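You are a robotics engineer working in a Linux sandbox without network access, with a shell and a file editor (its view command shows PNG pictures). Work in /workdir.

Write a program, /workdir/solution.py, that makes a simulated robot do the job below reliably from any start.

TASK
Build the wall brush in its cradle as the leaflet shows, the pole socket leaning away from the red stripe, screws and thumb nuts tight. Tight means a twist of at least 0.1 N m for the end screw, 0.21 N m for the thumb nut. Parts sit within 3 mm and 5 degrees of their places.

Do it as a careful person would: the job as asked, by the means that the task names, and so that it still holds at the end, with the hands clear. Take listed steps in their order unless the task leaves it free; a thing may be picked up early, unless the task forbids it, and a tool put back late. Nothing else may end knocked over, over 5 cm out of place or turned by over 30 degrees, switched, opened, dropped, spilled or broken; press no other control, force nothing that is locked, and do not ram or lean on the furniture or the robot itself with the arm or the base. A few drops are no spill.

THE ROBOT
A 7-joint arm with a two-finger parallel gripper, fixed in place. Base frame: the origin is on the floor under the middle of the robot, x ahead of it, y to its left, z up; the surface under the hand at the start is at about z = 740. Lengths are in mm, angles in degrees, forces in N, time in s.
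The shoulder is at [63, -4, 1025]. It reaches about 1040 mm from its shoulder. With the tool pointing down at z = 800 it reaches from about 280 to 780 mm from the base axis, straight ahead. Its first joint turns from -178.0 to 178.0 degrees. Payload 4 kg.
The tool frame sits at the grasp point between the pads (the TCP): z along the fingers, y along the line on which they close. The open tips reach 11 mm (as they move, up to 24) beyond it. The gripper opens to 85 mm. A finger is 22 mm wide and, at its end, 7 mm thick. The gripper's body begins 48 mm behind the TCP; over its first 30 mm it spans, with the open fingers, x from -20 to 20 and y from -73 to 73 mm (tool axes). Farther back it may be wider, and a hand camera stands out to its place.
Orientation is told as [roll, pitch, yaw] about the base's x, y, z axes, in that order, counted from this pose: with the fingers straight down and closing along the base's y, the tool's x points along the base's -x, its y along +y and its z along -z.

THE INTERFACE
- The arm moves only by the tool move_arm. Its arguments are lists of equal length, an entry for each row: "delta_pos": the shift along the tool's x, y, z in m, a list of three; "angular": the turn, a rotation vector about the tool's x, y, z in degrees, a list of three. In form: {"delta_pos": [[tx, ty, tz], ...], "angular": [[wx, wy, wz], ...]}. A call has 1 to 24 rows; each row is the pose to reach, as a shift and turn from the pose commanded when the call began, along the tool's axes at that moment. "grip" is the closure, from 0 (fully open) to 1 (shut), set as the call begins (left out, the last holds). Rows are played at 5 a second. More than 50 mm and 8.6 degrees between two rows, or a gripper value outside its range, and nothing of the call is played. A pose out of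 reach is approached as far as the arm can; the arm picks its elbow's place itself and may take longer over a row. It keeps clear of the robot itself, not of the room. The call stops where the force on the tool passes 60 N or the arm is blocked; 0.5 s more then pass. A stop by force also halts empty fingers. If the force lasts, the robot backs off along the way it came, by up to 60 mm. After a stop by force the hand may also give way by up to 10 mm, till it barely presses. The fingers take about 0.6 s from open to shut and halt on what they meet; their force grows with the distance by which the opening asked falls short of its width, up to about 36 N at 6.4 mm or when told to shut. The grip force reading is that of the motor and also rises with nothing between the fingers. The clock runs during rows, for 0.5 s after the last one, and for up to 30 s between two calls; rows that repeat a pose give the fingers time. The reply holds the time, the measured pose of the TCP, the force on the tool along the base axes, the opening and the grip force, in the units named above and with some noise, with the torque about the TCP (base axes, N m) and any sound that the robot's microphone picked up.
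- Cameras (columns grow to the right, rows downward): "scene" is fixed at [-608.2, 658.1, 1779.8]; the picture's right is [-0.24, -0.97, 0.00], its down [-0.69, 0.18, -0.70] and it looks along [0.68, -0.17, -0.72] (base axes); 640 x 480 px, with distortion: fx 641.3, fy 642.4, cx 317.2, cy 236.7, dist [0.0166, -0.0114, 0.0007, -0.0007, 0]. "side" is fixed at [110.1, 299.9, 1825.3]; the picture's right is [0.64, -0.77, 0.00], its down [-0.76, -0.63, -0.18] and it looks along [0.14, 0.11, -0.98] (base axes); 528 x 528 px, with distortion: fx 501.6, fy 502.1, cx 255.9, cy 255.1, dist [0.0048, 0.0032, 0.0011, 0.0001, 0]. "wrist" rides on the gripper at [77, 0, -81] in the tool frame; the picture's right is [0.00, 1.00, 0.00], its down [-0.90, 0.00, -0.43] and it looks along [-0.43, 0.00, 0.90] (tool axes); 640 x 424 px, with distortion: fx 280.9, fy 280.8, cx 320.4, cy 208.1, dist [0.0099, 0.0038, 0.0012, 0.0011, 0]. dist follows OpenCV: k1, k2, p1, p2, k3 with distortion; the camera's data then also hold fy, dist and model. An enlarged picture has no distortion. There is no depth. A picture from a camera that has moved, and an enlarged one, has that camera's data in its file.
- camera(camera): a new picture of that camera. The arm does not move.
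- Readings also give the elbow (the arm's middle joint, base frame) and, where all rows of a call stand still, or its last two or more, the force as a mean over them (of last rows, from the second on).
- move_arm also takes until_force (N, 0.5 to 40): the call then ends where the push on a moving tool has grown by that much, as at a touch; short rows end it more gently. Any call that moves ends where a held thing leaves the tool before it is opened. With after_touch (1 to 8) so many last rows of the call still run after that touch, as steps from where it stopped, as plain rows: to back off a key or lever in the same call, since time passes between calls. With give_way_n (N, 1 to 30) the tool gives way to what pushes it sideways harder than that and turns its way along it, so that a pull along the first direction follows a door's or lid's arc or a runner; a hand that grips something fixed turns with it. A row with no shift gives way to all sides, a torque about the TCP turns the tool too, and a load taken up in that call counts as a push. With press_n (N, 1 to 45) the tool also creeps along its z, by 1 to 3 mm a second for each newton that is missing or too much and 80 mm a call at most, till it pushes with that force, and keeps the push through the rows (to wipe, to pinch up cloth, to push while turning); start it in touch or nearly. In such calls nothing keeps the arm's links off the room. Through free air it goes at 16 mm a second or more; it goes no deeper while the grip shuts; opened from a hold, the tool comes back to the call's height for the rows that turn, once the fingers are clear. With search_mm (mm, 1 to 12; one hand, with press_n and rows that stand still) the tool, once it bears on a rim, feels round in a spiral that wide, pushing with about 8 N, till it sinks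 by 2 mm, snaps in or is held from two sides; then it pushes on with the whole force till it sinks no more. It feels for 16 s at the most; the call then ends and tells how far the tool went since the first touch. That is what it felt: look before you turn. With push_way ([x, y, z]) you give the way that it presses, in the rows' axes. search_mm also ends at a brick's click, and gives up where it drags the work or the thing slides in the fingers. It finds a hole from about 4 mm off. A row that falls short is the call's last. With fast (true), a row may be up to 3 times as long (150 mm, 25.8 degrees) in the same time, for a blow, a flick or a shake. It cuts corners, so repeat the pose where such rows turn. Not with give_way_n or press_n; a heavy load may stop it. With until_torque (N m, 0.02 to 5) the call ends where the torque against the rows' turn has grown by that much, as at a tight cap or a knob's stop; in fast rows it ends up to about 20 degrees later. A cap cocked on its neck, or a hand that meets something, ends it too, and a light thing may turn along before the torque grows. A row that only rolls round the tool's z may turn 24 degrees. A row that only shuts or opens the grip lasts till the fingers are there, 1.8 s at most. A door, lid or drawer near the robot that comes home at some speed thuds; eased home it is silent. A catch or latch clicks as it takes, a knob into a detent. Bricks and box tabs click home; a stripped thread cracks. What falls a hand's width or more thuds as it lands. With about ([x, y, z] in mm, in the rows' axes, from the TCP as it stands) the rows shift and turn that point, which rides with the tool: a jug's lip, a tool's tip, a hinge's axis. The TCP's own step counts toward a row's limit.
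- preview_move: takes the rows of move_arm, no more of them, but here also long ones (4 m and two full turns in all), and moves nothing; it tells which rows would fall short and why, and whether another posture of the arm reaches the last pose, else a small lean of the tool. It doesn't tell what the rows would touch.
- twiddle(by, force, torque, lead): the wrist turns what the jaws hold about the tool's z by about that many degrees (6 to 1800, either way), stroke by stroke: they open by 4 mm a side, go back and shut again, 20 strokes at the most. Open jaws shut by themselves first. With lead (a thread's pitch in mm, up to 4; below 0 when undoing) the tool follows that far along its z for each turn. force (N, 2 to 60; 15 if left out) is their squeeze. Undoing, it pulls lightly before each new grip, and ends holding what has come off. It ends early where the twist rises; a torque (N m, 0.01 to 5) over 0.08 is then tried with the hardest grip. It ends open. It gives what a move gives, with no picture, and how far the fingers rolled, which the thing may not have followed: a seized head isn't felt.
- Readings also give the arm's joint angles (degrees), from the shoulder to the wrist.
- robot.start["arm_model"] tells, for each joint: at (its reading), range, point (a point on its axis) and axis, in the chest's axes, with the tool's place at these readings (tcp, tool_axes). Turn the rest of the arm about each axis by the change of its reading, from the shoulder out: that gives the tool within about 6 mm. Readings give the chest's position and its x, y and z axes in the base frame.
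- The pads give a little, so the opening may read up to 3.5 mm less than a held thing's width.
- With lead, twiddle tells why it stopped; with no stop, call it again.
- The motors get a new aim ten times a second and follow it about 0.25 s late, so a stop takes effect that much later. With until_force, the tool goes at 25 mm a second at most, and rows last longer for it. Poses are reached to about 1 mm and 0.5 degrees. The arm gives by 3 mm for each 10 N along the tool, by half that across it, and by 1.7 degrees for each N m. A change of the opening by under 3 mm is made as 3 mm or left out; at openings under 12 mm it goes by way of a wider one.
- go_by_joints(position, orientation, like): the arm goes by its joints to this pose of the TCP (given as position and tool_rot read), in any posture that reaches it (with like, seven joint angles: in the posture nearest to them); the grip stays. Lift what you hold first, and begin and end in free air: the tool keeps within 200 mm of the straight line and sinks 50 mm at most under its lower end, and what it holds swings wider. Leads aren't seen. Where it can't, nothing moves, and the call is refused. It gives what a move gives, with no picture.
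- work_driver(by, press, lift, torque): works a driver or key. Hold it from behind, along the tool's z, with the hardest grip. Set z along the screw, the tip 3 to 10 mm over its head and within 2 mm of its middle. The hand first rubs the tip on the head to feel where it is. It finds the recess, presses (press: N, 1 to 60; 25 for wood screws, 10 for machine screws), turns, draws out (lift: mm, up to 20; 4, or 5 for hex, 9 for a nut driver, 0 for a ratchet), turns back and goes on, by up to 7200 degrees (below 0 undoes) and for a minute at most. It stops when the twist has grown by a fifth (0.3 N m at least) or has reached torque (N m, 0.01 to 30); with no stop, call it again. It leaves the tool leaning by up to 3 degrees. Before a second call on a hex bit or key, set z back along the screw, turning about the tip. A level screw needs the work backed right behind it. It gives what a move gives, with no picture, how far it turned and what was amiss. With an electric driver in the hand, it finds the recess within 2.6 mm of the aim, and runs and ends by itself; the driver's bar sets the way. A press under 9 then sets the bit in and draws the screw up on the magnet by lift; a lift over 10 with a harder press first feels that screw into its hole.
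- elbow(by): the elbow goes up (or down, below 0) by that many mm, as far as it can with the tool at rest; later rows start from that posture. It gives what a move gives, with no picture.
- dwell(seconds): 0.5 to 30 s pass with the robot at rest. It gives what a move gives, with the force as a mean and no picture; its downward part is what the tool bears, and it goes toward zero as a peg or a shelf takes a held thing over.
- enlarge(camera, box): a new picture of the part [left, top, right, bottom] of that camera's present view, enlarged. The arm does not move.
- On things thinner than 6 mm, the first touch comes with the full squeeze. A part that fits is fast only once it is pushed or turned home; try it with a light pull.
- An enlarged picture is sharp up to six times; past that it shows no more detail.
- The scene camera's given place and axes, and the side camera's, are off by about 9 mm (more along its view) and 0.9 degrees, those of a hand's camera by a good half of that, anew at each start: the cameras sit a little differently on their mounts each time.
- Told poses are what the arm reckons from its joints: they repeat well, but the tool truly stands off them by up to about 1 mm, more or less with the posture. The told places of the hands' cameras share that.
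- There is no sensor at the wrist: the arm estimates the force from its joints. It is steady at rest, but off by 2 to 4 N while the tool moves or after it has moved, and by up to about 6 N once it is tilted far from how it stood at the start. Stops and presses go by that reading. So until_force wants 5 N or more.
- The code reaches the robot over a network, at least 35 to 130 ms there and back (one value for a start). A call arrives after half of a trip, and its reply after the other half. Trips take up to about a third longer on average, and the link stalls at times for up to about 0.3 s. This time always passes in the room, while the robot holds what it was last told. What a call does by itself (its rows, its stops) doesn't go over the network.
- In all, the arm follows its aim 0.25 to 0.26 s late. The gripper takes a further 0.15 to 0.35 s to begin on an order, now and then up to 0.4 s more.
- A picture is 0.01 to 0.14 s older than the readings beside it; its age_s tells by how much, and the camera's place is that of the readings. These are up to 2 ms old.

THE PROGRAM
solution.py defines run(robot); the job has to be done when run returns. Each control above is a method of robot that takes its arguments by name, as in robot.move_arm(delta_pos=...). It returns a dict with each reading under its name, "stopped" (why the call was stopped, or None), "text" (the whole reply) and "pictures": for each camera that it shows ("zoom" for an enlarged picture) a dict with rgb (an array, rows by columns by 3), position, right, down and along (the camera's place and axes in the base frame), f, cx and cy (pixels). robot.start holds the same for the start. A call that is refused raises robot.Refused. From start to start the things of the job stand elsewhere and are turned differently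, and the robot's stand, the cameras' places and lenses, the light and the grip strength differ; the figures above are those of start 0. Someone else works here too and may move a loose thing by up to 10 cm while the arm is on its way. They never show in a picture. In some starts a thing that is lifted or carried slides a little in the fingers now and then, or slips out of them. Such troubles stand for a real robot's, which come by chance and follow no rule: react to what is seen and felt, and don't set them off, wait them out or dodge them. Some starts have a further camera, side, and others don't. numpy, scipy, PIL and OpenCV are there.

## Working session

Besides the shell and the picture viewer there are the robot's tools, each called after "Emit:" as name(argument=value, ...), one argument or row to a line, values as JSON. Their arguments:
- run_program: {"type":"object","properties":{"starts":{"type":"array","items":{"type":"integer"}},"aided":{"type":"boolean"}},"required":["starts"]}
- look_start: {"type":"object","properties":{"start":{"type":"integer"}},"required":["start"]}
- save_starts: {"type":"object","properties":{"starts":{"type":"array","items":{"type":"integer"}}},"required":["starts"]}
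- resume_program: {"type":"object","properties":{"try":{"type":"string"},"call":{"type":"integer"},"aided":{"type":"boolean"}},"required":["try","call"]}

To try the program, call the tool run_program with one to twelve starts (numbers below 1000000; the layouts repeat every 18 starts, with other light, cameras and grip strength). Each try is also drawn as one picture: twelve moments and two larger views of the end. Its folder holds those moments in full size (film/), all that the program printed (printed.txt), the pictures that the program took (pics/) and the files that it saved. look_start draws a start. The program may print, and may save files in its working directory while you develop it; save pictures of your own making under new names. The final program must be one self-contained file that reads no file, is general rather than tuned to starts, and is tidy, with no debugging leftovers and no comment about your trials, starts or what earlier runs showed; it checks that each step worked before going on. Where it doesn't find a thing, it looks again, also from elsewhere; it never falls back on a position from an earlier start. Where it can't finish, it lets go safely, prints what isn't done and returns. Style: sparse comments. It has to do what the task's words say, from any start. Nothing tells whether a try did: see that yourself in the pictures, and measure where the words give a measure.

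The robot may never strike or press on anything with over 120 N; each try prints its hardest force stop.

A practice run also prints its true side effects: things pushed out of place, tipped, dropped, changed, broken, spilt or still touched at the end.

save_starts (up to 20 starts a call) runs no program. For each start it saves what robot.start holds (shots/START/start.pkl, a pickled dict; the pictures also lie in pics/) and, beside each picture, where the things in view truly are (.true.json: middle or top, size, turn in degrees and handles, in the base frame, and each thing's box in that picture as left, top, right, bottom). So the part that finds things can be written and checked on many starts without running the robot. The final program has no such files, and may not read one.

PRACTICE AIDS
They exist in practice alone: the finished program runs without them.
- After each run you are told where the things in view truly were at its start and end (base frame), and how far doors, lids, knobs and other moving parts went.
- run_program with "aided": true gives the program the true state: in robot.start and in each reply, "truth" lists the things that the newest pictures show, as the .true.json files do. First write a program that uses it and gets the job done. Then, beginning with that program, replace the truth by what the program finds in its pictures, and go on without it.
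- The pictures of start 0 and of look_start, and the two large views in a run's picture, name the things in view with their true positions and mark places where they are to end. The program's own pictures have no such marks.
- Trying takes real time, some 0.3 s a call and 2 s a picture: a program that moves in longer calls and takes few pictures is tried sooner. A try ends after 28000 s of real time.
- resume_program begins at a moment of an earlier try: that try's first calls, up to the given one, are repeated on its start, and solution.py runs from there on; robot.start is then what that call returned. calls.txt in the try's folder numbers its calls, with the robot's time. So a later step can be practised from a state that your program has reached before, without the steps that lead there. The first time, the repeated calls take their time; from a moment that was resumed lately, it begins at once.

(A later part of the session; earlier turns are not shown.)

```bash
cd /workdir; cat dev/p7_bench.py; cat dev/p2_arm.py
```

```text
# ---------------------------------------------------------------- looking about

def surround(point, radius):
    return np.asarray(point) + radius * np.r_[np.eye(3)[:2], -np.eye(3)[:2]]


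class Bench:
    """Knows what stands where, moves the hand between these things and looks for them."""

    def __init__(self, robot):
        self.arm = Arm(robot)
        self.eye = Eye(self.arm)
        self.things, self.lost, self.cradle, self.outline = [], [], None, None
        self.level, self.unknown = TABLE_TOP, TALLEST
        self.held, self.in_hand, self.sought = None, None, None
        self.arcs = itertools.islice(itertools.cycle(SURVEYS), 7)

    def others(self, *without):
        return [thing for thing in self.things if thing is not self.held and thing not in without]

    def obstacles(self, *without, sunk=0.0):
        return boxes_of(self.others(*without)) + [box(3000, 3000, (0, self.level + self.unknown - sunk))]

    @contextlib.contextmanager
    def wary(self, height):
        """Keeps the hand clear of unknown things of this height."""
        before, self.unknown = self.unknown, height
        try:
            yield
        finally:
            self.unknown = before

    def bulk(self):
        """Points on the hand and on what it holds."""
        points = np.r_[finger_points(round(self.arm.opening)), BODY_POINTS]
        if self.held:
            points = np.r_[points, skin(placed(self.in_hand, self.held.shape.boxes), 14)]
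        return points

    def travel(self, goal):
        self.arm.travel(goal, self.bulk(), self.obstacles())

    def view_of(self, shape, pose, margin=10.0):
        corners = skin(placed(pose, [(centre, half + margin) for centre, half in shape.boxes]), 40)
        return self.eye.look(corners)

    def vantage(self, point, away, skip=0):
        """A free pose from which the camera looks steeply down on the point."""
        arm, sight = self.arm, apply(turn(y=-18), UP)
        outward, now = bearing(point - arm.shoulder), yaw_and_lean(arm.pose)[0]
        choices = []
        for spin, out, side in itertools.product(range(-120, 121, 30), range(0, 50, 8), (-12, 0, 12)):
            yaw, lean = outward - 180 + spin, polar(out, outward) + polar(side, outward + 90)
            pose = tool_pose((0, 0, 0), yaw, lean)
            pose[:3, 3] = point - apply(pose, self.eye.mount[:3, 3] + away * sight)
            slant = np.degrees(np.arccos(-(pose[:3, :3] @ sight)[2]))
            choices.append((slant + 0.3 * norm(lean) + 0.06 * abs(wrap(yaw - now)), pose))
        poses = np.array([pose for _, pose in sorted(choices, key=lambda choice: choice[0])])
        points, boxes = self.bulk(), self.obstacles()
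        for back in (0, 70, 140):
            stands = poses @ shift(*-back * sight)
            free = (pose for pose in stands[arm.slack(stands) > 3] if arm.clearance(pose, points, boxes)[0] > 25)
            for pose in itertools.islice(free, skip, None):
                return pose
        raise Trouble('there is no place to look from')

    def survey(self, radius, side, fine=False):
        """Pictures of the whole table, taken along an arc; a fine survey adds enlarged ones."""
        arm, views = self.arm, []
        bearings = self.middle + np.linspace(-42, 58, 7) * -np.sign(side)
        if abs(wrap(bearing(arm.pose[:3, 3] - arm.shoulder) - bearings[0])) > 50:
            bearings = bearings[::-1]
        for angle in bearings:
            pose = tool_pose([*(arm.shoulder[:2] + polar(radius, angle)), self.level + 340], angle + side)
            self.travel(pose)
            for y in (-300, 300) * fine:
                views.append(self.eye.look(apply(pose, [[-20, y, 340], [160, y, 340], [70, 0, 340]])))
            views.append(self.eye.look(apply(pose, [[160, -350, 340], [160, 350, 340], [-200, 0, 340]])))
        return views

    def get_bearings(self):
        """Finds the cradle, calibrates the camera on its stripe and charts the table."""
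        arm, scene = self.arm, self.arm.robot.start['pictures']['scene']
        rgb, camera = scene['rgb'].astype(float), camera_pose(scene)
        rows, cols = np.nonzero((rgb[..., 2] > 1.5 * rgb[..., 0]) & (rgb[..., 2] > 40))
        rays = np.c_[cols - scene['cx'], rows - scene['cy'], np.full(len(rows), scene['f'])] @ camera[:3, :3].T
        blue = camera[:3, 3] + rays * ((self.level + 15 - camera[2, 3]) / rays[:, 2:]) - arm.shoulder
        blue = blue[norm(blue[:, :2]) < 950]
        self.middle = bearing(np.median(blue, 0) if len(blue) > 50 else arm.pose[:3, 3] - arm.shoulder)
        arm.line(shift(z=max(self.level + 350 - arm.pose[2, 3], 1)) @ arm.pose)
        arm.raise_elbow()
        arm.mend_posture()
        for radius, side in SURVEYS:
            self.things, self.unknown, self.eye.error = [], TALLEST, np.eye(4)
            views = self.survey(radius, side)
            self.eye.balance_on(views)
            plan = Plan(shift(*arm.shoulder[:2], self.level) @ turn(z=self.middle - 90) @ shift(y=560), (600, 380), 3)
            try:
                cradle = find_cradle(plan, views)
                self.things = [Thing(LEAFLET, find_leaflet(cradle, views)),
                               Thing(DRIVER, plan.match(DRIVER, views)[0][1])]
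                self.unknown = 100.0
                cradle = self.calibrate(cradle)
            except Trouble as trouble:
                print(f'{trouble}; looking again')
                continue
            self.cradle, self.level = Thing(CRADLE, cradle, built=True), cradle[2, 3]
            self.things, self.unknown = [self.cradle], 0.0
            self.chart(views, first=True)
            return self.loose(DRIVER)
        raise Trouble('the cradle was not found')

    def calibrate(self, cradle):
        stripe, views = apply(cradle, [0, -34, 8]), []
        facing = bearing(stripe - self.arm.shoulder) - 180
        for spin, x, y, height in [(135, 0, 0, 160), (90, 0, -140, 160), (90, 0, 140, 160), (45, 0, 0, 160),
                                   (0, -110, 0, 130), (-45, 0, 0, 160), (-90, 0, 0, 260), (-135, 0, 0, 160)]:
            pose = tool_pose(stripe, facing + spin) @ shift(-x, -y, -height)
            if self.arm.slack(pose)[0] > 1 and self.arm.clearance(pose, self.bulk(), self.obstacles())[0] > 15:
                self.travel(pose)
                views.append(self.eye.look(apply(cradle, [[x, y, 8] for x in (-125, 125) for y in (-60, 45)])))
        guesses = np.random.default_rng(0).normal(0, [3, 3, 4, 0.3, 0.3, 0, 5, 5, 0, 0, 0, 0.5], (12, 12))
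        (self.eye.error, cradle), share = best_of(fit_stripe(self.eye, views, cradle, guess) for guess in guesses)
        note('calibrated', untwist(self.eye.error), untwist(cradle), share, len(views))  #dev
        if share < 0.88 or len(views) < 4:
            raise Trouble('the stripe was not seen well')
        return cradle

    def count(self, kind):
        return sum(thing.shape.kind is kind for thing in self.things)

    def misses(self, kind, pose):
        """How often this kind of thing was sought here in vain."""
        return sum(lost.shape.kind is kind and norm((lost.pose - pose)[:2, 3]) < 25 for lost in self.lost)

    def chart(self, views, first=False):
        """Replaces what is known of the loose things by what these pictures show."""
        cradle = self.cradle.pose
        self.outline = find_table(cradle, views, self.arm.shoulder)
        self.things = [thing for thing in self.things if thing.built or thing is self.held]
        self.things.append(Thing(LEAFLET, find_leaflet(cradle, views)))
        for fallen, least in [(False, 0.4)] if first else [(False, 0.62), (True, 0.55), (False, 0.4)]:
            for kind in STOCK:
                if kind is DRIVER and not fallen:
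                    self.chart_driver(views, first)
                elif self.count(kind) < STOCK[kind] and not (fallen and kind is SCREW):
                    self.chart_kind(kind, kind.fallen if fallen else [kind], views, least)

    def chart_driver(self, views, first):
        if self.count(TOOL_BLOCK) and not self.count(DRIVER):
            hole = self.loose(TOOL_BLOCK).pose @ DRIVER_HOLE
            if first or not handle_missing(hole, views):
                self.things.append(Thing(DRIVER, hole))

    def chart_kind(self, kind, shapes, views, least):
        plan = Plan(self.cradle.pose @ shift(y=-20), (620, 330), 3 if kind.radius > 20 else 2)
        found = [(mark - 0.15 * self.misses(kind, pose), Thing(shape, pose)) for shape in shapes
                 for mark, pose in spot(shape, plan, views, self.others(), self.outline, STOCK[kind] + 3)]
        found.sort(key=lambda item: -item[0])
        note('chart', kind.name, len(shapes), [round(mark, 2) for mark, _ in found[:5]], *[err(t.shape, t.pose) for _, t in found[:STOCK[kind] - self.count(kind)]])  #dev
        for mark, thing in found:
            sure = mark > least * (0.6 if kind in (SCREW, REST) else 1)
            if sure and self.count(kind) < STOCK[kind] and not self.is_twin(thing):
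                self.things.append(thing)

    def is_twin(self, thing):
        """Whether a known thing of the same kind is at this place already."""
        return any(norm(other.place - thing.place) < min(thing.shape.radius, 25)
                   for other in self.others() if other.shape.kind is thing.shape.kind)

    def chart_anew(self, reason):
        arc = next(self.arcs, None)
        if not arc:
            raise Trouble(reason)
        with self.wary(200):
            self.chart(self.survey(*arc, fine=True))

    def loose(self, kind):
        """The nearest thing of this kind that is not built in yet."""
        while not (found := [thing for thing in self.things if thing.shape.kind is kind and not thing.built]):
            self.chart_anew(f'no {kind.name} was found')
        return min(found, key=lambda thing: norm(thing.place - self.cradle.place))

    def sight(self, thing):
        """Looks at a loose thing from here; True if it is about where it was thought to be."""
        if thing.shape is DRIVER:
            return self.sight_driver(thing)
        view = self.view_of(thing.shape, thing.pose)
        pose, mark = refine(thing.shape, thing.pose, [view], boxes_of(self.others(thing)))
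        note('sight', thing.shape.name, mark, untwist(inv(thing.pose) @ pose), err(thing.shape, pose), show=(view, thing.shape, pose))  #dev
        if mark > 0.45:
            thing.pose = pose
        return mark > 0.45

    def sight_driver(self, driver):
        """Looks at the tool block; True if the screwdriver stands in it."""
        if not self.sight(self.loose(TOOL_BLOCK)):
            return False
        driver.pose = self.loose(TOOL_BLOCK).pose @ DRIVER_HOLE
        view = self.eye.look(apply(driver.pose, lathe((84, 50), (190, 50))))
        pose, share = fit(DRIVER, driver.pose, [view], (1, 1, 1, 1.5, 1.5, 0.02), (8, 5, 2, 1))
        note('standing', share, untwist(inv(driver.pose) @ pose), err(DRIVER, pose), show=(view, DRIVER, pose))  #dev
        return share > 0.25

    def ranked(self, kind, spotter):
        """What the spotter finds of this kind, upright or fallen, as (mark, thing), best first."""
        usual = None if kind is NUT else kind
        found = [(mark + 0.08 * (shape is usual) - 0.08 * max(self.misses(kind, pose) - 1, 0), Thing(shape, pose))
                 for shape in states(kind) for mark, pose in spotter(shape)]
        found = sorted((item for item in found if not self.is_twin(item[1])), key=lambda item: -item[0])
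        note('ranked', spotter.__qualname__.split('.')[1], [(round(mark, 2), states(kind).index(thing.shape), thing.place.round(), round(slope(thing.pose))) for mark, thing in found[:3]], found and err(found[0][1].shape, found[0][1].pose), show=found and (self.eye.last, found[0][1].shape, found[0][1].pose))  #dev
        return found

    def on_table(self, kind, middle, reach, views, count):
        return self.ranked(kind, lambda shape: spot(shape, plan_around(shape, middle, reach), views, self.others(),
                                                    self.outline, count))

    def on_things(self, kind, middle, reach, views):
        return self.ranked(kind, lambda shape: spot_perched(shape, middle, reach, views, self.others(), self.outline))

    def look_down(self, point, away, radius, unknown, skip=0, aside=0.0):
        """A picture from above, the hand keeping clear of unknown things of this height."""
        with self.wary(unknown):
            self.travel(self.vantage(point + aside * self.cradle.pose[:3, :2].sum(1), away, skip))
        return self.eye.look(surround(point, radius))

    def inspect(self, kind, middle, reach):
        """Looks from two sides for a part within reach of the middle, on the table or resting on other things."""
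        size = reach + kind.radius + 25 * (kind is DRIVER)
        if kind in (SCREW, DRIVER, TOOL_BLOCK):
            view = self.look_down(middle, 160 + 1.3 * size, size + 12, 100 if kind is TOOL_BLOCK else 50)
            found = self.on_table(kind, middle, reach, [view], 1)
        else:
            point = middle + UP * reach / 2
            views = [self.look_down(point, 200 + 0.6 * size, size + 12, 70, aside=aside) for aside in (-42, 42)]
            found = self.on_table(kind, middle, reach, views, 2)
            if not found or found[0][0] < 0.75:
                found += self.on_things(kind, middle, reach, views)
        mark, thing = max(found or [(0, None)], key=lambda item: item[0])
        return thing if mark > (0.45 if kind is SCREW else 0.53) else None

    def perched_screw(self, middle):
        """Looks for a screw on top of the things round the middle, and sideways under the brush."""
        x, y, _ = apply(inv(self.cradle.pose), middle)
        point = apply(self.cradle.pose, [x, np.copysign(max(abs(y), 55), y), 30])
        view = self.look_down(point, 250, 115, 100)
        for score, pose in spot_on_tops(view, self.others())[:3]:
            pose, mark = refine(SCREW, pose, [self.view_of(SCREW, pose, 20)]) if score > 0.33 else (pose, 0)
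            note('on top', score, mark, pose[:3, 3], err(SCREW, pose), show=(self.eye.last, SCREW, pose))  #dev
            if score * mark > 0.33 + 0.1 * self.misses(SCREW, pose):
                return Thing(SCREW, pose)
        return None

    def seek(self, kind, middle, skip):
        """Looks over the table round the middle, then closely at the likeliest places."""
        away, unknown = {DRIVER: (440, 200), TOOL_BLOCK: (440, 100)}.get(kind, (340, 100))
        view, tried = self.look_down(middle, away, 140 + kind.radius, unknown, skip), []
        for mark, thing in self.on_table(kind, middle, 145, [view], 4):
            if mark > 0.85 and not kind.fallen:
                return thing
            place = np.r_[thing.place[:2], self.level]
            likely = mark > (0.28 if kind is SCREW else 0.45)
            if likely and len(tried) < 2 and all(norm(place - old) > 25 for old in tried):
                tried.append(place)
                if found := self.inspect(kind, place, 25):
                    return found
        return None

    def search(self, thing):
        """Looks round the place from which a thing has gone; it is forgotten if it is not there."""
        kind, middle, gone = thing.shape.kind, np.r_[thing.place[:2], self.level], Thing(thing.shape, thing.pose)
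        self.things.remove(thing)
        try:
            found = (self.seek(kind, middle, 0)
                     or (self.perched_screw(middle) if kind is SCREW else self.inspect(kind, middle, 90))
                     or self.seek(kind, middle, 9))
        finally:
            self.lost.append(gone)
        if found:
            thing.found_again = found.shape is thing.shape and gap(found.pose, thing.pose)[0] < 3
            thing.shape, thing.pose = found.shape, found.pose
            self.things.append(thing)


# ---------------------------------------------------------------- the arm

class Arm:
    """Reads the robot, tells what it can reach and plays paths."""

    def __init__(self, robot):
        self.robot = robot
        self.read(robot.start)
        model = robot.start['arm_model']
        points = np.array(model['point']) + robot.start['chest position']
        self.shoulder = np.r_[points[0, :2], points[1, 2]]
        self.upper, self.fore = norm(points[3] - points[1]), norm(points[5] - points[3])
        self.hand = norm(np.array(model['tcp']) - model['point'][5])
        self.asked, self.load, self.bumped = self.opening, None, False

    def read(self, reply):
        self.reply = reply
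        if reply.get('position') is not None:
            self.pose = shift(*reply['position'])
            self.pose[:3, :3] = Rotation.from_euler('xyz', reply['tool_rot'], degrees=True).as_matrix()
            self.pose = self.pose @ TOOL_DOWN
            self.opening = reply['gripper_width']
            self.force = np.array(reply['contact_force'])
            self.joints = np.array(reply['joint angles'])
            self.elbow = np.array(reply['elbow'])
        return reply

    def call(self, control, **arguments):
        try:
            reply = self.read(getattr(self.robot, control)(**arguments))
        except self.robot.Refused as refusal:
            raise Trouble(f'{control} was refused: {refusal}')
        if self.load is not None and self.opening < self.load - 3.5:
            self.load = None
            raise Trouble('it slipped from the fingers')
        return reply

    def posture(self, poses):
        """Joint angles and elbow places for these poses, with the elbow at its highest."""
        poses = np.asarray(poses).reshape(-1, 4, 4)
        z, y = poses[:, :3, 2], poses[:, :3, 1]
        d = poses[:, :3, 3] - self.hand * z - self.shoulder
        a, b, length = self.upper, self.fore, norm(d)
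        bend = np.arccos(np.clip((length ** 2 - a * a - b * b) / (2 * a * b), -1, 1))
        pitch = np.arccos(d[:, 2] / length) - np.arctan2(b * np.sin(bend), a + b * np.cos(bend))
        out = unit(d * [1, 1, 0])
        across = np.cross(UP, out)
        elbow = self.shoulder + a * (out * np.sin(pitch)[:, None] + UP * np.cos(pitch)[:, None])
        fore = out * np.sin(pitch + bend)[:, None] + UP * np.cos(pitch + bend)[:, None]
        hinge = unit(np.cross(fore, z))

        def between(u, v, axis):
            return np.arctan2((np.cross(u, v) * axis).sum(1), (u * v).sum(1))

        angles = [np.radians(bearing(d)), pitch, 0 * pitch, bend, between(across, hinge, -fore),
                  between(fore, z, hinge), between(hinge, -y, -z)]
        return np.degrees(np.stack(angles, 1)), elbow

    def slack(self, poses):
        """Degrees that each pose leaves to the nearest joint limit or singularity."""
        q = self.posture(poses)[0]
        return np.min([q[:, 3] - 12, 2 * (144 - q[:, 3]), 160 - np.abs(q[:, 4]), 113 - q[:, 5],
                       q[:, 5] - 3 - np.minimum(np.abs(q[:, 4]) / 4, 13), 166 - np.abs(q[:, 6])], 0)

    def within_reach(self, pose):
        """The pose, drawn in or pushed out as far as the arm's length asks."""
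        d = pose[:3, 3] - self.hand * pose[:3, 2] - self.shoulder
        spans = [self.upper ** 2 + self.fore ** 2 + 2 * self.upper * self.fore * np.cos(np.radians(bend))
                 for bend in (143, 12.5)]
        near, far = np.sqrt(np.maximum(np.array(spans) - d[2] ** 2, 1))
        radius = norm(d[:2])
        return shift(*(unit(d[:2]) * (np.clip(radius, near, far) - radius))) @ pose

    def raise_elbow(self):
        drop = self.posture(self.pose)[1][0, 2] - self.elbow[2]
        if drop > 6:
            self.call('elbow', by=float(drop + 5))

    def play(self, poses, rest=1, **options):
        """One row for each pose; returns why the arm stopped, or None."""
        poses = list(poses) + [poses[-1]] * rest
        while poses:
            count = min(len(poses), 24)
            rows = np.array([untwist(inv(self.pose) @ pose) for pose in poses[:count]])
            far = np.flatnonzero(norm(rows[:, 3:]) > 100)
            count = far[0] if len(far) else count
            reply = self.call('move_arm', delta_pos=(rows[:count, :3] / 1000).tolist(),
                              angular=rows[:count, 3:].tolist(), **options)
            if reply['stopped']:
                return reply['stopped']
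            if poses[count:] and np.greater(gap(self.pose, poses[count - 1]), (12, 2)).any():
                return 'a row fell short'
            poses = poses[count:]
        return None

    def line(self, goal, step=25.0, spin=6.0, **options):
        v = untwist(inv(self.pose) @ goal)
        count = int(np.ceil(max(norm(v[:3]) / step, norm(v[3:]) / spin, 1)))
        return self.play([self.pose @ twist(v * (i + 1) / count) for i in range(count)], **options)

    def settle(self, goal, within=0.5, point=(0, 0, 0)):
        """Brings this point of the tool to its place; very short moves are not followed, so each starts from above."""
        if max(gap(self.pose, goal)) > 7:
            self.line(shift(z=4) @ goal, step=15)
        aim = goal
        for count in range(10):
            if self.play([shift(z=4) @ aim, aim]):
                raise Trouble('the hand met something')
            off, askew = apply(goal, point) - apply(self.pose, point), untwist(inv(self.pose) @ goal)[3:]
            if norm(off[:2]) < within * max(count / 4, 1) and norm(askew) < 0.7:
                return
            aim = shift(*0.7 * off) @ self.pose @ shift(*point) @ turn(*0.6 * askew) @ shift(*np.negative(point))

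    def grip(self, opening):
        self.asked, self.load = opening, None
        self.play([self.pose], rest=4, grip=float(np.clip(1 - opening / 85, 0, 1)))

    def roll(self, by, step, **options):
        """Turns the hand about its z in rows of this step."""
        angles = np.linspace(0, by, int(np.ceil(abs(by) / step)) + 1)[1:]
        self.call('move_arm', delta_pos=[[0, 0, 0] for _ in angles],
                  angular=[[0, 0, float(angle)] for angle in angles], **options)

    def sweep(self, start, goal, laps=0):
        """Poses from start to goal, a row apart, turning the long way round if laps is not 0."""
        (yaw0, lean0), (yaw1, lean1) = yaw_and_lean(start), yaw_and_lean(goal)
        spin, way = wrap(yaw1 - yaw0) + 360 * laps, goal[:3, 3] - start[:3, 3]
        count = int(np.ceil(max(norm(way) / 28, np.hypot(spin, norm(lean1 - lean0)) / 6, 1)))
        return [self.within_reach(tool_pose(start[:3, 3] + t * way, yaw0 + t * spin, lean0 + t * (lean1 - lean0)))
                for t in np.arange(1, count) / count] + [goal]

    def link(self, start, goal):
        """A sweep that the joints can follow, or None."""
        for laps in (0, 1, -1):
            path = self.sweep(start, goal, laps)
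            q = self.posture([start] + path)[0]
            if self.slack(path).min() > min(-1, self.slack(start)[0] - 1) and np.abs(np.diff(q, axis=0)).max() < 40:
                return path
        return None

    def clearance(self, poses, points, boxes):
        """For each pose, the least distance of the points (tool frame) and the forearm from the boxes."""
        poses = np.asarray(poses).reshape(-1, 4, 4)
        wrist, elbow = poses[:, :3, 3] - self.hand * poses[:, :3, 2], self.posture(poses)[1]
        forearm = wrist[:, None] + np.linspace(0, 1, 7)[:, None] * (elbow - wrist)[:, None]
        cloud = points @ poses[:, :3, :3].transpose(0, 2, 1) + poses[:, None, :3, 3]
        low, high = cloud.min((0, 1)), cloud.max((0, 1))
        near = [(pose, half) for pose, half in boxes
                if (np.abs(pose[:3, 3] - (low + high) / 2) - np.abs(pose[:3, :3]) @ half < (high - low) / 2 + 45).all()]
        return np.minimum(np.minimum(distance(cloud, near).min(1), distance(forearm, boxes).min(1) - 55), 45)

    def route(self, goal, points, boxes):
        """A free path to the goal: up, over and down, as low as it can be."""
        start = self.pose
        ends = self.clearance([start, goal], points, boxes)

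        def free(path, margin):
            steps = np.array([start] + path)
            run = np.cumsum(norm(np.diff(steps[:, :3, 3], axis=0))
                            + 100 * norm(np.diff(steps[:, :3, :2], axis=0).reshape(-1, 6)))
            need = np.minimum(np.minimum(ends[0] - 2 + 0.2 * run, ends[1] - 2 + 0.2 * (run[-1] - run)), margin)
            return (self.clearance(path, points, boxes) >= need).all()

        def raised(pose, height):
            return self.within_reach(shift(z=max(height - pose[2, 3], 0)) @ pose)

        def candidates():
            yield 22, [goal]
            base = max(start[2, 3], goal[2, 3])
            for margin, extra in itertools.product((22, 10), (0, 30, 60, 100, 150, 210, 280)):
                yield margin, [raised(start, base + extra), raised(goal, base + extra), goal]
            random = np.random.default_rng(0)
            for margin in np.linspace(22, 4, 300):
                height = base + random.uniform(0, 280)
                middle = (start[:3, 3] + goal[:3, 3]) / 2 + random.normal(0, 110, 3)
                via = tool_pose([*middle[:2], height], random.uniform(0, 360), random.normal(0, 14, 2))
                yield margin, [raised(start, random.uniform(start[2, 3], height)), self.within_reach(via),
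                               raised(goal, random.uniform(goal[2, 3], height)), goal]

        for margin, stops in candidates():
            path = []
            for stop in stops:
                last = path[-1] if path else start
                leg = [] if path and max(gap(last, stop)) < 0.01 else self.link(last, stop)
                if leg is None:
                    break
                path += leg
            else:
                if free(path, margin):
                    return path
        raise Trouble('no free way was found')

    def travel(self, goal, points, boxes):
        if self.joints[5] < 0:
            self.mend_posture()
        for _ in range(4):
            path = self.route(goal, points, boxes)
            while path:
                stopped = self.play(path[:14], rest=0 if path[14:] else 1)
                if stopped and 'force' in stopped:
                    self.bumped = True
                    raise Trouble('the hand met something on its way')
                self.raise_elbow()
                if stopped or gap(self.pose, path[:14][-1])[0] > 12:
                    break
                path = path[14:]
            if max(gap(self.pose, goal)) < 3:
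                return
            self.mend_posture()
        raise Trouble('the arm did not get to its goal')

    def mend_posture(self):
        """If the joints have left the elbow-up posture that all plans assume, rises and brings them back to it."""
        if np.abs(self.posture(self.pose)[0][0] - self.joints).max() < 45:
            return
        height, outward = self.shoulder[2] + 60, bearing(self.pose[:3, 3] - self.shoulder)
        self.line(self.within_reach(shift(z=max(height - self.pose[2, 3], 1)) @ self.pose))
        poses = [tool_pose([*(self.shoulder[:2] + polar(radius, outward)), height], outward + spin)
                 for radius in (500, 420, 580) for spin in (180, 110, 250)]
        for pose in poses:
            angles = Rotation.from_matrix((pose @ TOOL_DOWN)[:3, :3]).as_euler('xyz', degrees=True)
            with contextlib.suppress(Trouble):
                self.call('go_by_joints', position=pose[:3, 3].tolist(), orientation=angles.tolist(),
                          like=self.posture(pose)[0][0].tolist())
                return
```

```bash
cd /workdir; cat dev/n.sh dev/ev.sh; head -c 200 runs/037_start108/notes.txt; awk '{ if ($1+0>=400 && $1+0<=600) print substr($0,1,170) }' runs/037_start108/notes.txt | head -150
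```

```text
#!/bin/bash
# short view of a try's notes: n.sh TRY [width] [max lines]
sed -E 's/\| (gripper_force|joint angles|elbow|chest position|chest axes|clock|tool_rot): [^|]*//g; s/stopped in row [0-9]+: the force o/F/; s/; the commanded pose is now the measured one//' /workdir/runs/$1/notes.txt | cut -c1-${2:-170} | head -${3:-400}
#!/bin/bash
# events of a try: ev.sh TRY FROM TO [width]
grep -E 'DROP|TROUBLE|ranked|chart (fallen )?(black|screw |screwd)| drag |on back|FLIP| sight | plan | pick |done' /workdir/runs/$1/notes.txt | awk -v a=$2 -v b=$3 '$1>=a && $1<=b' | sed -E 's/array//g; s/np.float64//g; s/\. *([],])/\1/g; s/ +/ /g; s/\( ?\[ ?/[/g; s/\]\)/]/g; s/\(\(([-0-9.]+)\)/(\1/g; s/ranked ([a-z_]+ \[[^)]*\)(, [^)]*\))?)[^t]*/\1 /; s/(plan [a-z ]+\([0-9]+).*/\1/; s/(pick [a-z ]+[0-9.]+).*/\1/; s/(sight [a-z ]+[-0-9.]+) \[[^]]*\]/\1/; s/, /,/g; s/fallen/f./' | cut -c1-${4:-150}
36 calibrated [ 1.6  0.2 -5.5 -0.2 -0.3  0.5] [328.5 470.3 740.    0.    0.  -44.9] 0.99 8
36 chart tool block 1 [0.8, 0.35, 0.27, 0.25] 
36 chart frame 1 [0.76, 0.4, 0.4, 0.32] 
36 chart back 1 [0.89403 step 22.50 [ 0.7 -0.2 -3.5] 0.61 [ 0.4 -0.5  7.1] -0.10
404 step 22.50 [ 0.2 -0.1 -3.3] 0.54 [-1.3 -1.   7.2] 0.12
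405 step 22.50 [ 0.1 -0.4 -3.5] 0.48 [0.5 0.4 7.2] -0.13
406 step 22.50 [-0.  -0.6 -3.4] 0.42 [ 1.5 -0.8  5.9] 0.18
407 step 22.50 [-0.4 -0.5 -3.4] 0.36 [-1.1 -0.9  7.4] 0.10
408 step 22.50 [-0.5 -0.5 -3.6] 0.29 [-1.4  0.1  5.2] 0.05
409 step 22.50 [-0.2 -0.3 -3.4] 0.23 [-1.4 -0.1  6.3] -0.10
410 step 22.50 [-0.4 -0.2 -3.6] 0.17 [0.1 0.5 8.3] 0.07
411 step 22.50 [-0.5  0.1 -3.5] 0.11 [-0.6  0.5  6.2] 0.04
412 step 22.50 [-0.3  0.1 -3.5] 0.04 [-0.1  0.6  6. ] 0.13
413 step 22.50 [-0.   0.5 -3.5] 0.00 [ 0.1 -0.4  6.9] 0.18
414 step 22.50 [-0.4  0.6 -3.5] 0.00 [-1.5 -0.5  6.9] 0.54
415 step 12.00 [ 0.2  0.5 -3.6] 0.00 [-0.2  0.   5.7] 0.59
418 == done tightening the screw at -136 mm 697.00 64
423 bit 0.70 [ 0.7 -0.   0.   0.   0.   1.6] tip [  1.7  -0.  154.7] 
425 bit 0.67 [ 0.1 -0.   0.  -0.  -0.   0.7] tip [  1.6  -0.  154.7] 
426 head 0.84 [3.2 0.1 0.  0.  0.  0. ]
430 step 90.00 [-0.2 -0.6 -3.9] 5.09 [-0.4  1.5  5.5] -0.06
431 step 90.00 [-0.4  0.  -3.8] 4.84 [-0.8  0.   6.1] 0.06
432 step 90.00 [-0.4  0.1 -3.9] 4.59 [-1.   1.   6.9] 0.05
437 bit 0.67 [ 0.7  0.1  0.  -0.   0.   0.2] tip [  0.9   0.1 154.8] 
438 head 0.83 [-0.2 -0.   0.   0.   0.   0. ]
444 step 90.00 [-0.5 -0.8 -4.1] 4.34 [-2.3 -0.9  7.6] 0.06
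445 step 90.00 [-0.6 -0.2 -4.2] 4.09 [-1.4 -0.3  6.5] -0.04
446 step 90.00 [-0.6 -0.7 -4.1] 3.84 [-1.8  0.2  6.9] 0.15
451 bit 0.73 [-2.1 -0.1  0.   0.   0.   0.2] tip [  3.1  -0.  154.7] 
452 head 0.84 [-0.  -0.5  0.   0.   0.   0. ]
456 step 90.00 [-0.  -0.5 -3.8] 3.59 [-1.2 -1.6  6.1] 0.02
457 step 90.00 [-0.8 -0.2 -4. ] 3.34 [-0.7 -1.2  6.1] 0.10
458 step 90.00 [-0.1  0.3 -3.7] 3.09 [-1.2 -1.3  6.9] -0.01
463 bit 0.70 [ 0.3  0.2  0.  -0.  -0.  -2.1] tip [  2.7   0.1 154.8] 
464 head 0.83 [-0.3  0.1  0.   0.   0.   0. ]
469 step 90.00 [-0.2 -0.8 -3.8] 2.84 [-2.3 -1.2  7.7] -0.02
470 step 90.00 [-0.6 -0.4 -3.7] 2.59 [-2.2  0.3  6.4] 0.15
471 step 90.00 [-0.1  0.5 -4.1] 2.34 [-1.2  0.7  5. ] 0.06
476 bit 0.68 [-0.1 -0.1  0.   0.   0.  -2.4] tip [  2.8   0.1 154.8] 
477 head 0.84 [ 0.1 -0.3  0.   0.   0.   0. ]
482 step 90.00 [-0.1 -0.7 -3.7] 2.09 [ 0.7 -0.1  5.6] -0.01
483 step 90.00 [-0.5 -0.2 -3.6] 1.84 [-0.3  1.3  4.6] 0.03
484 step 22.50 [-0.6 -0.2 -3.6] 1.59 [ 0.2 -1.   8. ] -0.07
485 step 22.50 [-0.4  0.2 -3.5] 1.53 [0.  0.3 5.6] 0.11
486 step 22.50 [-0.3  0.2 -3.5] 1.47 [-0.7  0.4  7.6] -0.01
487 step 22.50 [-0.1  0.2 -3.3] 1.41 [-1.5 -0.7  3.9] 0.09
492 bit 0.69 [ 0.3  0.1 -0.   0.  -0.  -1.6] tip [  2.5   0.1 154.8] 
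493 head 0.84 [ 0.1  0.1 -0.   0.   0.   0. ]
497 step 22.50 [-0.   0.  -3.4] 1.34 [-2.   0.1  6.3] 0.03
498 step 22.50 [ 0.3 -0.4 -3.7] 1.28 [-1.   0.3  6.6] 0.02
499 step 22.50 [ 0.1 -0.6 -3.7] 1.22 [-0.6 -0.9  3.8] 0.15
500 step 22.50 [-0.4 -0.8 -3.4] 1.16 [-0.2 -0.4  8.1] 0.17
501 step 22.50 [-0.5 -0.7 -3.6] 1.09 [-2.1 -2.9  6.6] 0.33
502 step 12.00 [-0.4 -0.7 -3.5] 1.03 [-1.8 -0.3  7.3] 0.05
503 step 22.50 [-0.7 -0.5 -3.3] 1.00 [-1.2  1.   4.8] 0.09
504 step 22.50 [-0.7 -0.2 -3.5] 0.94 [-0.5  0.8  5.4] 0.07
505 step 22.50 [-0.7  0.1 -3.6] 0.87 [-2.9 -0.2  6.7] 0.00
506 step 22.50 [-0.9  0.3 -3.4] 0.81 [-3.3 -0.6  6.5] -0.01
507 step 22.50 [-0.7  0.3 -3.4] 0.75 [-2.2  1.1  6.8] 0.08
508 step 22.50 [-0.7  0.3 -3.4] 0.69 [-1.2  0.4  6.8] 0.19
509 step 22.50 [-0.4  0.1 -3.4] 0.62 [-0.9 -0.1  5.4] 0.00
514 bit 0.74 [ 0.4  0.   0.  -0.   0.  -2.4] tip [  2.1   0.1 154.8] 
515 head 0.82 [4.7 1.1 0.  0.  0.  0. ]
520 step 22.50 [ 0.5 -0.1  4.9] 0.56 [-1.1 -2.1  7.9] -0.03
521 step 22.50 [ 0.4 -0.6  5. ] 0.56 [-1.6 -0.5  6. ] 0.18
522 step 22.50 [ 0.1 -0.9  4.9] 0.56 [-3.2 -1.9  6.6] 0.04
523 step 22.50 [-0.2 -0.9  4.6] 0.56 [-3.2 -0.9  6. ] 0.11
530 bit 0.75 [ 1.7 -0.4  0.  -0.  -0.  -0.4] tip [  0.5  -0.2 162.3] 
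532 bit 0.81 [ 0.  -0.   0.   0.  -0.  -0.5] tip [  0.5  -0.3 162.3] 
533 head 0.72 [3.1 3.1 0.  0.  0.  0. ]
537 step 22.50 [ 1.  -2.1 -1.6] 0.56 [-0.5 -1.2  5.7] -0.09
538 step 22.50 [ 0.3 -2.8 -1.7] 0.56 [-2.2 -0.4  5.3] 0.00
539 step 22.50 [-0.6 -2.8 -1.6] 0.56 [-2.4 -0.1  5.9] 0.06
540 step 22.50 [-1.4 -2.6 -2.6] 0.56 [-1.8 -1.3  6.3] 0.23
541 step 22.50 [-2.1 -1.9 -2.7] 0.50 [-3.2 -0.5  6.9] 0.13
542 step 22.50 [-1.6 -0.6 -2.7] 0.44 [-3.1  0.4  6.3] 0.19
543 step 22.50 [-1.3  0.1 -2.7] 0.37 [-2.5  0.6  5.5] 0.07
544 step 22.50 [-1.   0.5 -2.7] 0.31 [-2.1  0.4  5.6] 0.03
545 step 22.50 [-0.5  0.3 -2.8] 0.25 [-3.   1.6  4.8] 0.04
546 step 22.50 [ 0.1  0.2 -2.7] 0.19 [-1.7 -0.1  5.4] 0.24
547 step 22.50 [ 0.3 -0.9 -2.6] 0.12 [-1.3 -0.7  7.3] 0.63
548 step 12.00 [-0.1 -1.1 -2.7] 0.06 [-1.  -0.4  4.7] 0.60
551 == done tightening the screw at 136 mm 916.80 71
557 sight tool block 0.97 [-0.2  0.2 -0.  -0.   0.  -0. ] 
562 bit 0.53 [ 0.4  0.4  0.  -0.   0.  -0.4] tip [  0.1   0.2 153.9] 
567 lower screwdriver None [0.4 2.7 4.7] [ 0.3  0.6 -0.3  0.1 -0.2 -0.2]
570 sight tool block 0.92 [-0.5 -0.  -0.   0.   0.   0. ] 
571 standing 0.54 [-2.7  0.7  3.6  0.2  0.1 -0. ] 
571 == done putting the screwdriver back 956.70 72
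571 plan socket (8, 16, array([  0. ,  27.9,  65.8,   0. ,  -0. , -90. ]))
578 sight socket 0.99 [-0.  -0.8  0.  -0.  -0.   0. ] 
581 pick socket 28.80 20.70 [-2.5  0.4 -1.4] [ 0.  -0.1  0.  -0.1  0.5  0.2]
583 hold socket 1.00 [-0.2  0.4  0.6 -0.   0.   0.2] 1.00 [-0.3  0.5  0.7 -0.1 -0.1  0.2] 
586 hold socket 1.00 [ 0.  -0.   0.1  0.1 -0.   0. ] 1.00 [ 0.   0.   0.1  0.3 -0.   0. ] 
587 remeasure back 0.31 [-1.9 -1.  -0.   0.  -0.  -0.5] 
590 lower socket stopped in row 5: the force on [-0.5  0.3 -0.7] [-0.5  0.9 24.5  0.2 -0.2 -0.1]
591 feel clock: 1010.4 | position: [348.5, 489.6, 895.4] | tool_rot:  None angles: [64.9, 41.6, 10.5, 74.1, -7.9, 64.0, -9.5] | elbow: [184.1, 251.0, 1339.1] | joints all
593 hold socket 0.30 [ 0.3  0.2  5.2 -0.3 -0.7 -1.8] 1.00 [ 1.1 -4.   2.5 -3.  -2.3 -3.1] 
596 lower socket stopped in row 5: the force on [-0.4  1.  -1.6] [-0.3  3.2 23.2  0.1  0.   0.5]
597 feel clock: 1032.5 | position: [355.2, 493.8, 892.3] | tool_rot:  None  angles: [61.6, 40.4, 6.8, 77.2, -7.8, 58.6, -3.0] | elbow: [194.9, 237.1, 1345.1] | joints all
599 hold socket 0.10 [ 0.1 -0.1  3.2  0.   0.   2.7] 1.00 [ 0.9 -7.7  4.5 -7.  -2.5 -3.1] 
599 TROUBLE the socket the socket did not go home 
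```

```bash
cd /workdir; head -c 600 runs/037_start108/moves.txt; echo; awk '{ if ($1+0>=506 && $1+0<=522) print substr($0,1,330) }' runs/037_start108/moves.txt; cat dev/devrun.py
```

```text
1 move_arm 2 [  0.    0.  -13.8] [0. 0. 0.] -> [-55.2, 371.4, 1090.5] [0.1, 0.0, 0.0] F[-0.2, 0.2, -0.4] M[-0.04, 0.08, 0.0] w85.3 q[77.6, 13.8, -38.2, 85.6, 8.6, 83.5, 64.1] 
2 move_arm 9 [162.1 115.1  10.7] [  0.1   0.  -29.7] -> [-217.4, 487.2, 1079.2] [-0.2, 0.1, 29.6] F[0.0, -0.6, 0.0] M[-0.14, 0.02, -0.08] w85.3 q[104.0, 41.0, -40.7, 48.3, 25.4, 97.7, 76.2] 
3 elbow 0 [0] [0] -> [-217.2, 487.1, 1079.3] [-0.2, 0.1, 29.5] F[0.0, -0.6, -0.2] M[-0.15, 0.02, -0.08] w85.3 q[103.9, 41.0, -40.7, 48.4, 25.4, 97.6, 76.1] 
5 move_arm 7 [-160.3  -23.4   -0.9] [-0.2 -0.1 16.5] -> [-66.5, 546.2, 1080.
506 move_arm 3 [0 0 0] [ 0.   0.  22.5] -> [423.7, 374.7, 963.0] [0.2, -0.5, 145.8] F[-3.3, -0.6, 6.5] M[-0.12, 0.01, -0.01] w26.6 q[58.1, 33.5, 21.8, 77.5, -12.9, 71.8, -69.6] 
507 move_arm 3 [0 0 0] [ 0.   0.  22.5] -> [423.6, 375.0, 963.0] [0.0, -0.3, 123.2] F[-2.2, 1.1, 6.8] M[-0.53, 0.17, 0.08] w26.6 q[61.2, 33.9, 27.1, 78.1, -15.8, 71.7, -90.0] 
508 move_arm 3 [0 0 0] [ 0.   0.  22.5] -> [424.4, 374.6, 962.9] [0.0, -0.5, 100.7] F[-1.2, 0.4, 6.8] M[0.04, 0.34, 0.19] w26.6 q[64.1, 34.5, 32.3, 78.4, -18.9, 72.1, -109.9] 
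509 move_arm 3 [0 0 0] [ 0.   0.  22.5] -> [425.6, 375.4, 962.8] [0.1, -0.1, 77.9] F[-0.9, -0.1, 5.4] M[-0.05, 0.25, 0.0] w26.6 q[66.8, 35.8, 37.6, 77.9, -22.1, 73.5, -130.4] 
510 move_arm 5 [ -0.   0. -24.] [0. 0. 0.] -> [426.4, 374.4, 983.3] [0.3, -0.2, 77.9] F[-1.1, -0.2, -3.7] M[-0.03, -0.05, 0.09] w26.6 q[66.5, 34.8, 37.9, 75.6, -21.4, 76.7, -130.8] 
511 move_arm 13 [0 0 0] [   0.    0. -282.] -> [426.5, 374.1, 983.8] [0.3, 0.1, 0.2] F[-0.4, 0.9, -1.0] M[-0.15, -0.1, 0.11] w26.6 q[12.7, 51.5, -75.4, 73.2, 49.2, 89.2, 99.6] 
512 elbow 0 [0] [0] -> [426.9, 374.9, 983.6] [0.3, 0.1, -0.1] F[-0.4, 1.3, 0.9] M[-0.4, -0.3, -0.19] w26.6 q[31.2, 34.4, -25.2, 73.8, 14.1, 74.7, 123.8] 
513 move_arm 2 [-0.8 -1.9 -0.6] [ 0.3 -0.1 -0.1] -> [427.3, 373.5, 984.0] [-0.4, 0.0, -0.1] F[-0.9, 0.9, -1.0] M[-0.21, -0.21, -0.06] w26.6 q[31.5, 34.5, -25.1, 73.5, 14.6, 75.4, 123.4] 
516 move_arm 3 [-4.1 -3.3 10.8] [-0.4  0.   9.9] -> [431.2, 369.7, 973.8] [0.3, 0.1, -9.9] F[-1.4, 0.8, 1.3] M[-0.03, -0.08, 0.12] w26.6 q[31.6, 34.3, -23.0, 75.3, 13.1, 72.8, 115.3] 
517 move_arm 3 [-0.1  0.4  4.6] [ 0.3 -0.1  0.1] -> [431.4, 369.5, 971.2] [0.4, 0.4, -9.8] F[-2.3, 1.5, 4.7] M[-0.01, -0.04, 0.13] w26.6 q[31.4, 34.5, -23.1, 75.4, 12.9, 72.5, 115.5] 
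518 move_arm 3 [-0.   0.3  1.4] [ 0.2 -0.2  0.1] -> [431.8, 371.4, 971.1] [-0.5, 0.1, -9.8] F[-2.6, 0.9, 6.4] M[-0.13, 0.05, 0.1] w26.6 q[32.3, 35.2, -22.8, 74.3, 13.6, 73.7, 115.0] 
519 move_arm 12 [ 0.2 -1.3  9.9] [-0.5 -0.1  0.2] -> [431.5, 370.6, 971.2] [-0.1, -0.1, -10.4] F[-2.3, 1.4, -0.4] M[0.0, -0.24, 0.19] w26.6 q[32.0, 34.7, -22.8, 75.1, 13.5, 72.9, 114.5] stopped in row 6: the force on the tool changed by as much as was asked; the commanded pose now lies on the row's line, as far along as the tool
520 move_arm 3 [0 0 0] [ 0.   0.  22.5] -> [431.1, 371.1, 971.1] [-0.5, -0.5, -32.6] F[-1.1, -2.1, 7.9] M[-0.18, 0.4, -0.03] w26.6 q[35.3, 34.3, -17.5, 74.7, 10.8, 73.1, 94.2] 
521 move_arm 3 [0 0 0] [ 0.   0.  22.5] -> [430.1, 369.7, 971.2] [-0.1, -0.6, -54.9] F[-1.6, -0.5, 6.0] M[-0.37, 0.28, 0.18] w26.6 q[37.9, 33.2, -12.5, 75.6, 7.8, 72.1, 74.2] 
522 move_arm 3 [0 0 0] [ 0.   0.  22.5] -> [429.3, 368.1, 971.1] [0.1, -0.2, -77.5] F[-3.2, -1.9, 6.6] M[-0.12, 0.17, 0.04] w26.6 q[40.5, 32.6, -7.6, 76.2, 4.5, 71.6, 54.2] 


import pickle, base64, time, traceback
np.set_printoptions(suppress=True, precision=1, linewidth=200)
NM={'brush frame':FRAME,'brush back':BACK,'vinyl bristle block':WHITE,'concrete bristle block':BLACK,'grout bristle block':YELLOW,'pole socket':SOCKET,'thumb nut':NUT,'tool block':TOOL_BLOCK,'end screw':SCREW,'frame rest':REST,'screw block':SCREW_BLOCK,'leaflet':LEAFLET,'cross screwdriver':DRIVER}
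SHAPES={s.name:s for s in list(NM.values())+[CRADLE,HEAD]}
SHAPES.update({f'{k.name}#{i}':s for k in list(SHAPES.values()) for i,s in enumerate(k.fallen)})
KEY={v:k for k,v in SHAPES.items()}
DEV=dict(n=0,truth=[],log=[],shown=0)
def err(shape,pose):
    pose=pose@shape.rest; shape=shape.kind
    c=[t for t in DEV['truth'] if NM.get(t['name']) is shape]
    if not c: return ''
    pts=skin(shape.boxes,50); mid=apply(pose,(pts.min(0)+pts.max(0))/2)
    t=min(c,key=lambda t:norm(mid-t['centre']))
    return f"[true {np.array(t['centre'])-mid} y{wrap(t['yaw']-heading(pose),shape.period or 1e-9):.0f} t{t['tilt']}]"
def note(*a,show=None):
    line=f"{DEV['n']} "+' '.join(f'{x:.2f}' if isinstance(x,(float,np.floating)) else str(x) for x in a)
    open('notes.txt','a').write(line+'\n')
    if a[0]=='TROUBLE':
        DEV['troubles']=DEV.get('troubles',0)+1
        if DEV['troubles']>=globals().get('MAXT',6): raise Halt
    if show:
        v,sh,T=show; im=np.clip(v.colours[...,::-1],0,255).astype(np.uint8).copy()
        for p in v.project(apply(T,contour(v,sh,T)[0])):
            if abs(p).max()<5000: cv2.circle(im,(int(round(p[0]*16)),int(round(p[1]*16))),10,(0,255,0),-1,cv2.LINE_AA,4)
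        cv2.imwrite(f"fit_{DEV['n']:04d}_{a[0]}.jpg",im)
class Proxy:
    def __init__(s,robot): s._r=robot; s.clock=0; s.start=robot.start; s.Refused=robot.Refused
    def __getattr__(s,name):
        f=getattr(s._r,name)
        def g(**k):
            DEV['n']+=1; DEV['made']=DEV.get('made',0)+1
            if DEV['made']>globals().get('MAXC',1250): raise Halt
            r=f(**k); s.clock=r.get('clock') or s.clock
            if r.get('position') is not None: open('moves.txt','a').write(f"{DEV['n']} {name} {len(k.get('delta_pos',[]))} {np.array(k.get('delta_pos',[[0]])[-1])*1000} {np.array(k.get('angular',[[0]])[-1])} -> {r['position']} {r['tool_rot']} F{r['contact_force']} M{r.get('moment')} w{r['gripper_width']} q{r['joint angles']} {r['stopped'] or ''}\n")
            if r.get('truth') and r.get('pictures'): DEV['truth']=r['truth']
            if name not in('move_arm','enlarge','elbow') and (name!='twiddle' or r['stopped']): note(name,k,r['text'][:900].replace('\n',' | '))
            elif r.get('stopped') and 'until_force' not in k: note('stopped',r['stopped'])
            for l in r['text'].split('\n'):
                if 'sound' in l or 'thud' in l or 'click' in l: note('sound',l[:200])
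            return r
        return g
def dump(job,i):
    st=dict(v2=1,i=i,n=DEV['n'],things=[(KEY[t.shape],t.pose,t.built) for t in job.things],error=job.eye.error,balance=job.eye.balance,
            outline=job.outline,level=job.level,middle=getattr(job,'middle',0),asked=job.arm.asked,load=job.arm.load,
            held=job.things.index(job.held) if job.held else None,in_hand=job.in_hand,tight=job.tight,reply={k:v for k,v in job.arm.reply.items() if k not in('pictures','truth')},
            start={k:(v if k!='pictures' else {'wrist':dict(v['wrist'],rgb=v['wrist']['rgb'].shape)}) for k,v in job.arm.robot.start.items() if k!='truth'})
    pickle.dump(st,open(f"ck_{DEV['n']:04d}_{i}.pkl",'wb'))
def restore(robot,st):
    now=robot.start; s=st['start']; s['pictures']['wrist']['rgb']=np.zeros(s['pictures']['wrist']['rgb'],np.uint8)
    robot.start=s; job=Job(robot)
    job.arm.read(now if now.get('position') is not None else st.get('reply',{})); job.tight=st.get('tight',set())
    job.things=[Thing(SHAPES[n],p,b) for n,p,b in st['things']]; job.cradle=job.things[0]
    job.eye.error,job.eye.balance,job.outline,job.level,job.middle,job.unknown=st['error'],st['balance'],st['outline'],st['level'],st['middle'],0.0
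    job.arm.asked,job.arm.load,job.in_hand=st['asked'],st['load'],st['in_hand']; job.held=None if st['held'] is None else job.things[st['held']]
    if 'v2' not in st:
        m=job.eye.told_mount.copy(); m[:3,3]=76.9,0,-81.5; b=TOOL_DOWN[:3,:3]@(job.eye.told_mount-m)[:3,3]
        job.eye.error=inv(job.eye.told_mount)@m@job.eye.error
        for t in job.things: t.pose=shift(*-b)@t.pose
    DEV['n']=st['n']; return job
class Halt(BaseException): pass
def stepped(job,name):
    note('== done',name,job.arm.robot.clock,round(time.process_time())); DEV['i']=DEV.get('i',0)+1; dump(job,DEV['i'])
    if name==LAST: raise Halt
def run(robot):
    robot=Proxy(robot)
    if STATE: st=pickle.loads(base64.b64decode(STATE)); job=restore(robot,st); DEV['i']=st['i']
    else: job=Job(robot)
    DEV['job']=job
    try: experiment(job) if 'experiment' in globals() else job.build()
    except Halt: pass
    left=[step[0] for step in job.steps_left()]; note('END',left[:2]); print('Not done: '+left[0] if left else 'The brush is built.')
```

```bash
cd /workdir; ls runs/037_start108 | grep -E 'fit_0(49|51|52|53)'; ls runs/037_start108/film | head -20; tail -20 runs/037_start108/printed.txt | cut -c1-200
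```

```text
fit_0492_bit.jpg
fit_0493_head.jpg
fit_0514_bit.jpg
fit_0515_head.jpg
fit_0530_bit.jpg
fit_0532_bit.jpg
fit_0533_head.jpg
00_0s.png
01_36s.png
02_110s.png
03_159s.png
04_224s.png
05_350s.png
06_490s.png
07_749s.png
08_876s.png
09_1032s.png
10_1275s.png
11_1439s.png
the socket: the socket did not go home
the socket: the socket did not go home
the socket: the socket did not go home
the socket: the socket did not go home
the socket: the socket did not go home
the socket: the socket did not go home
Not done: the socket
```

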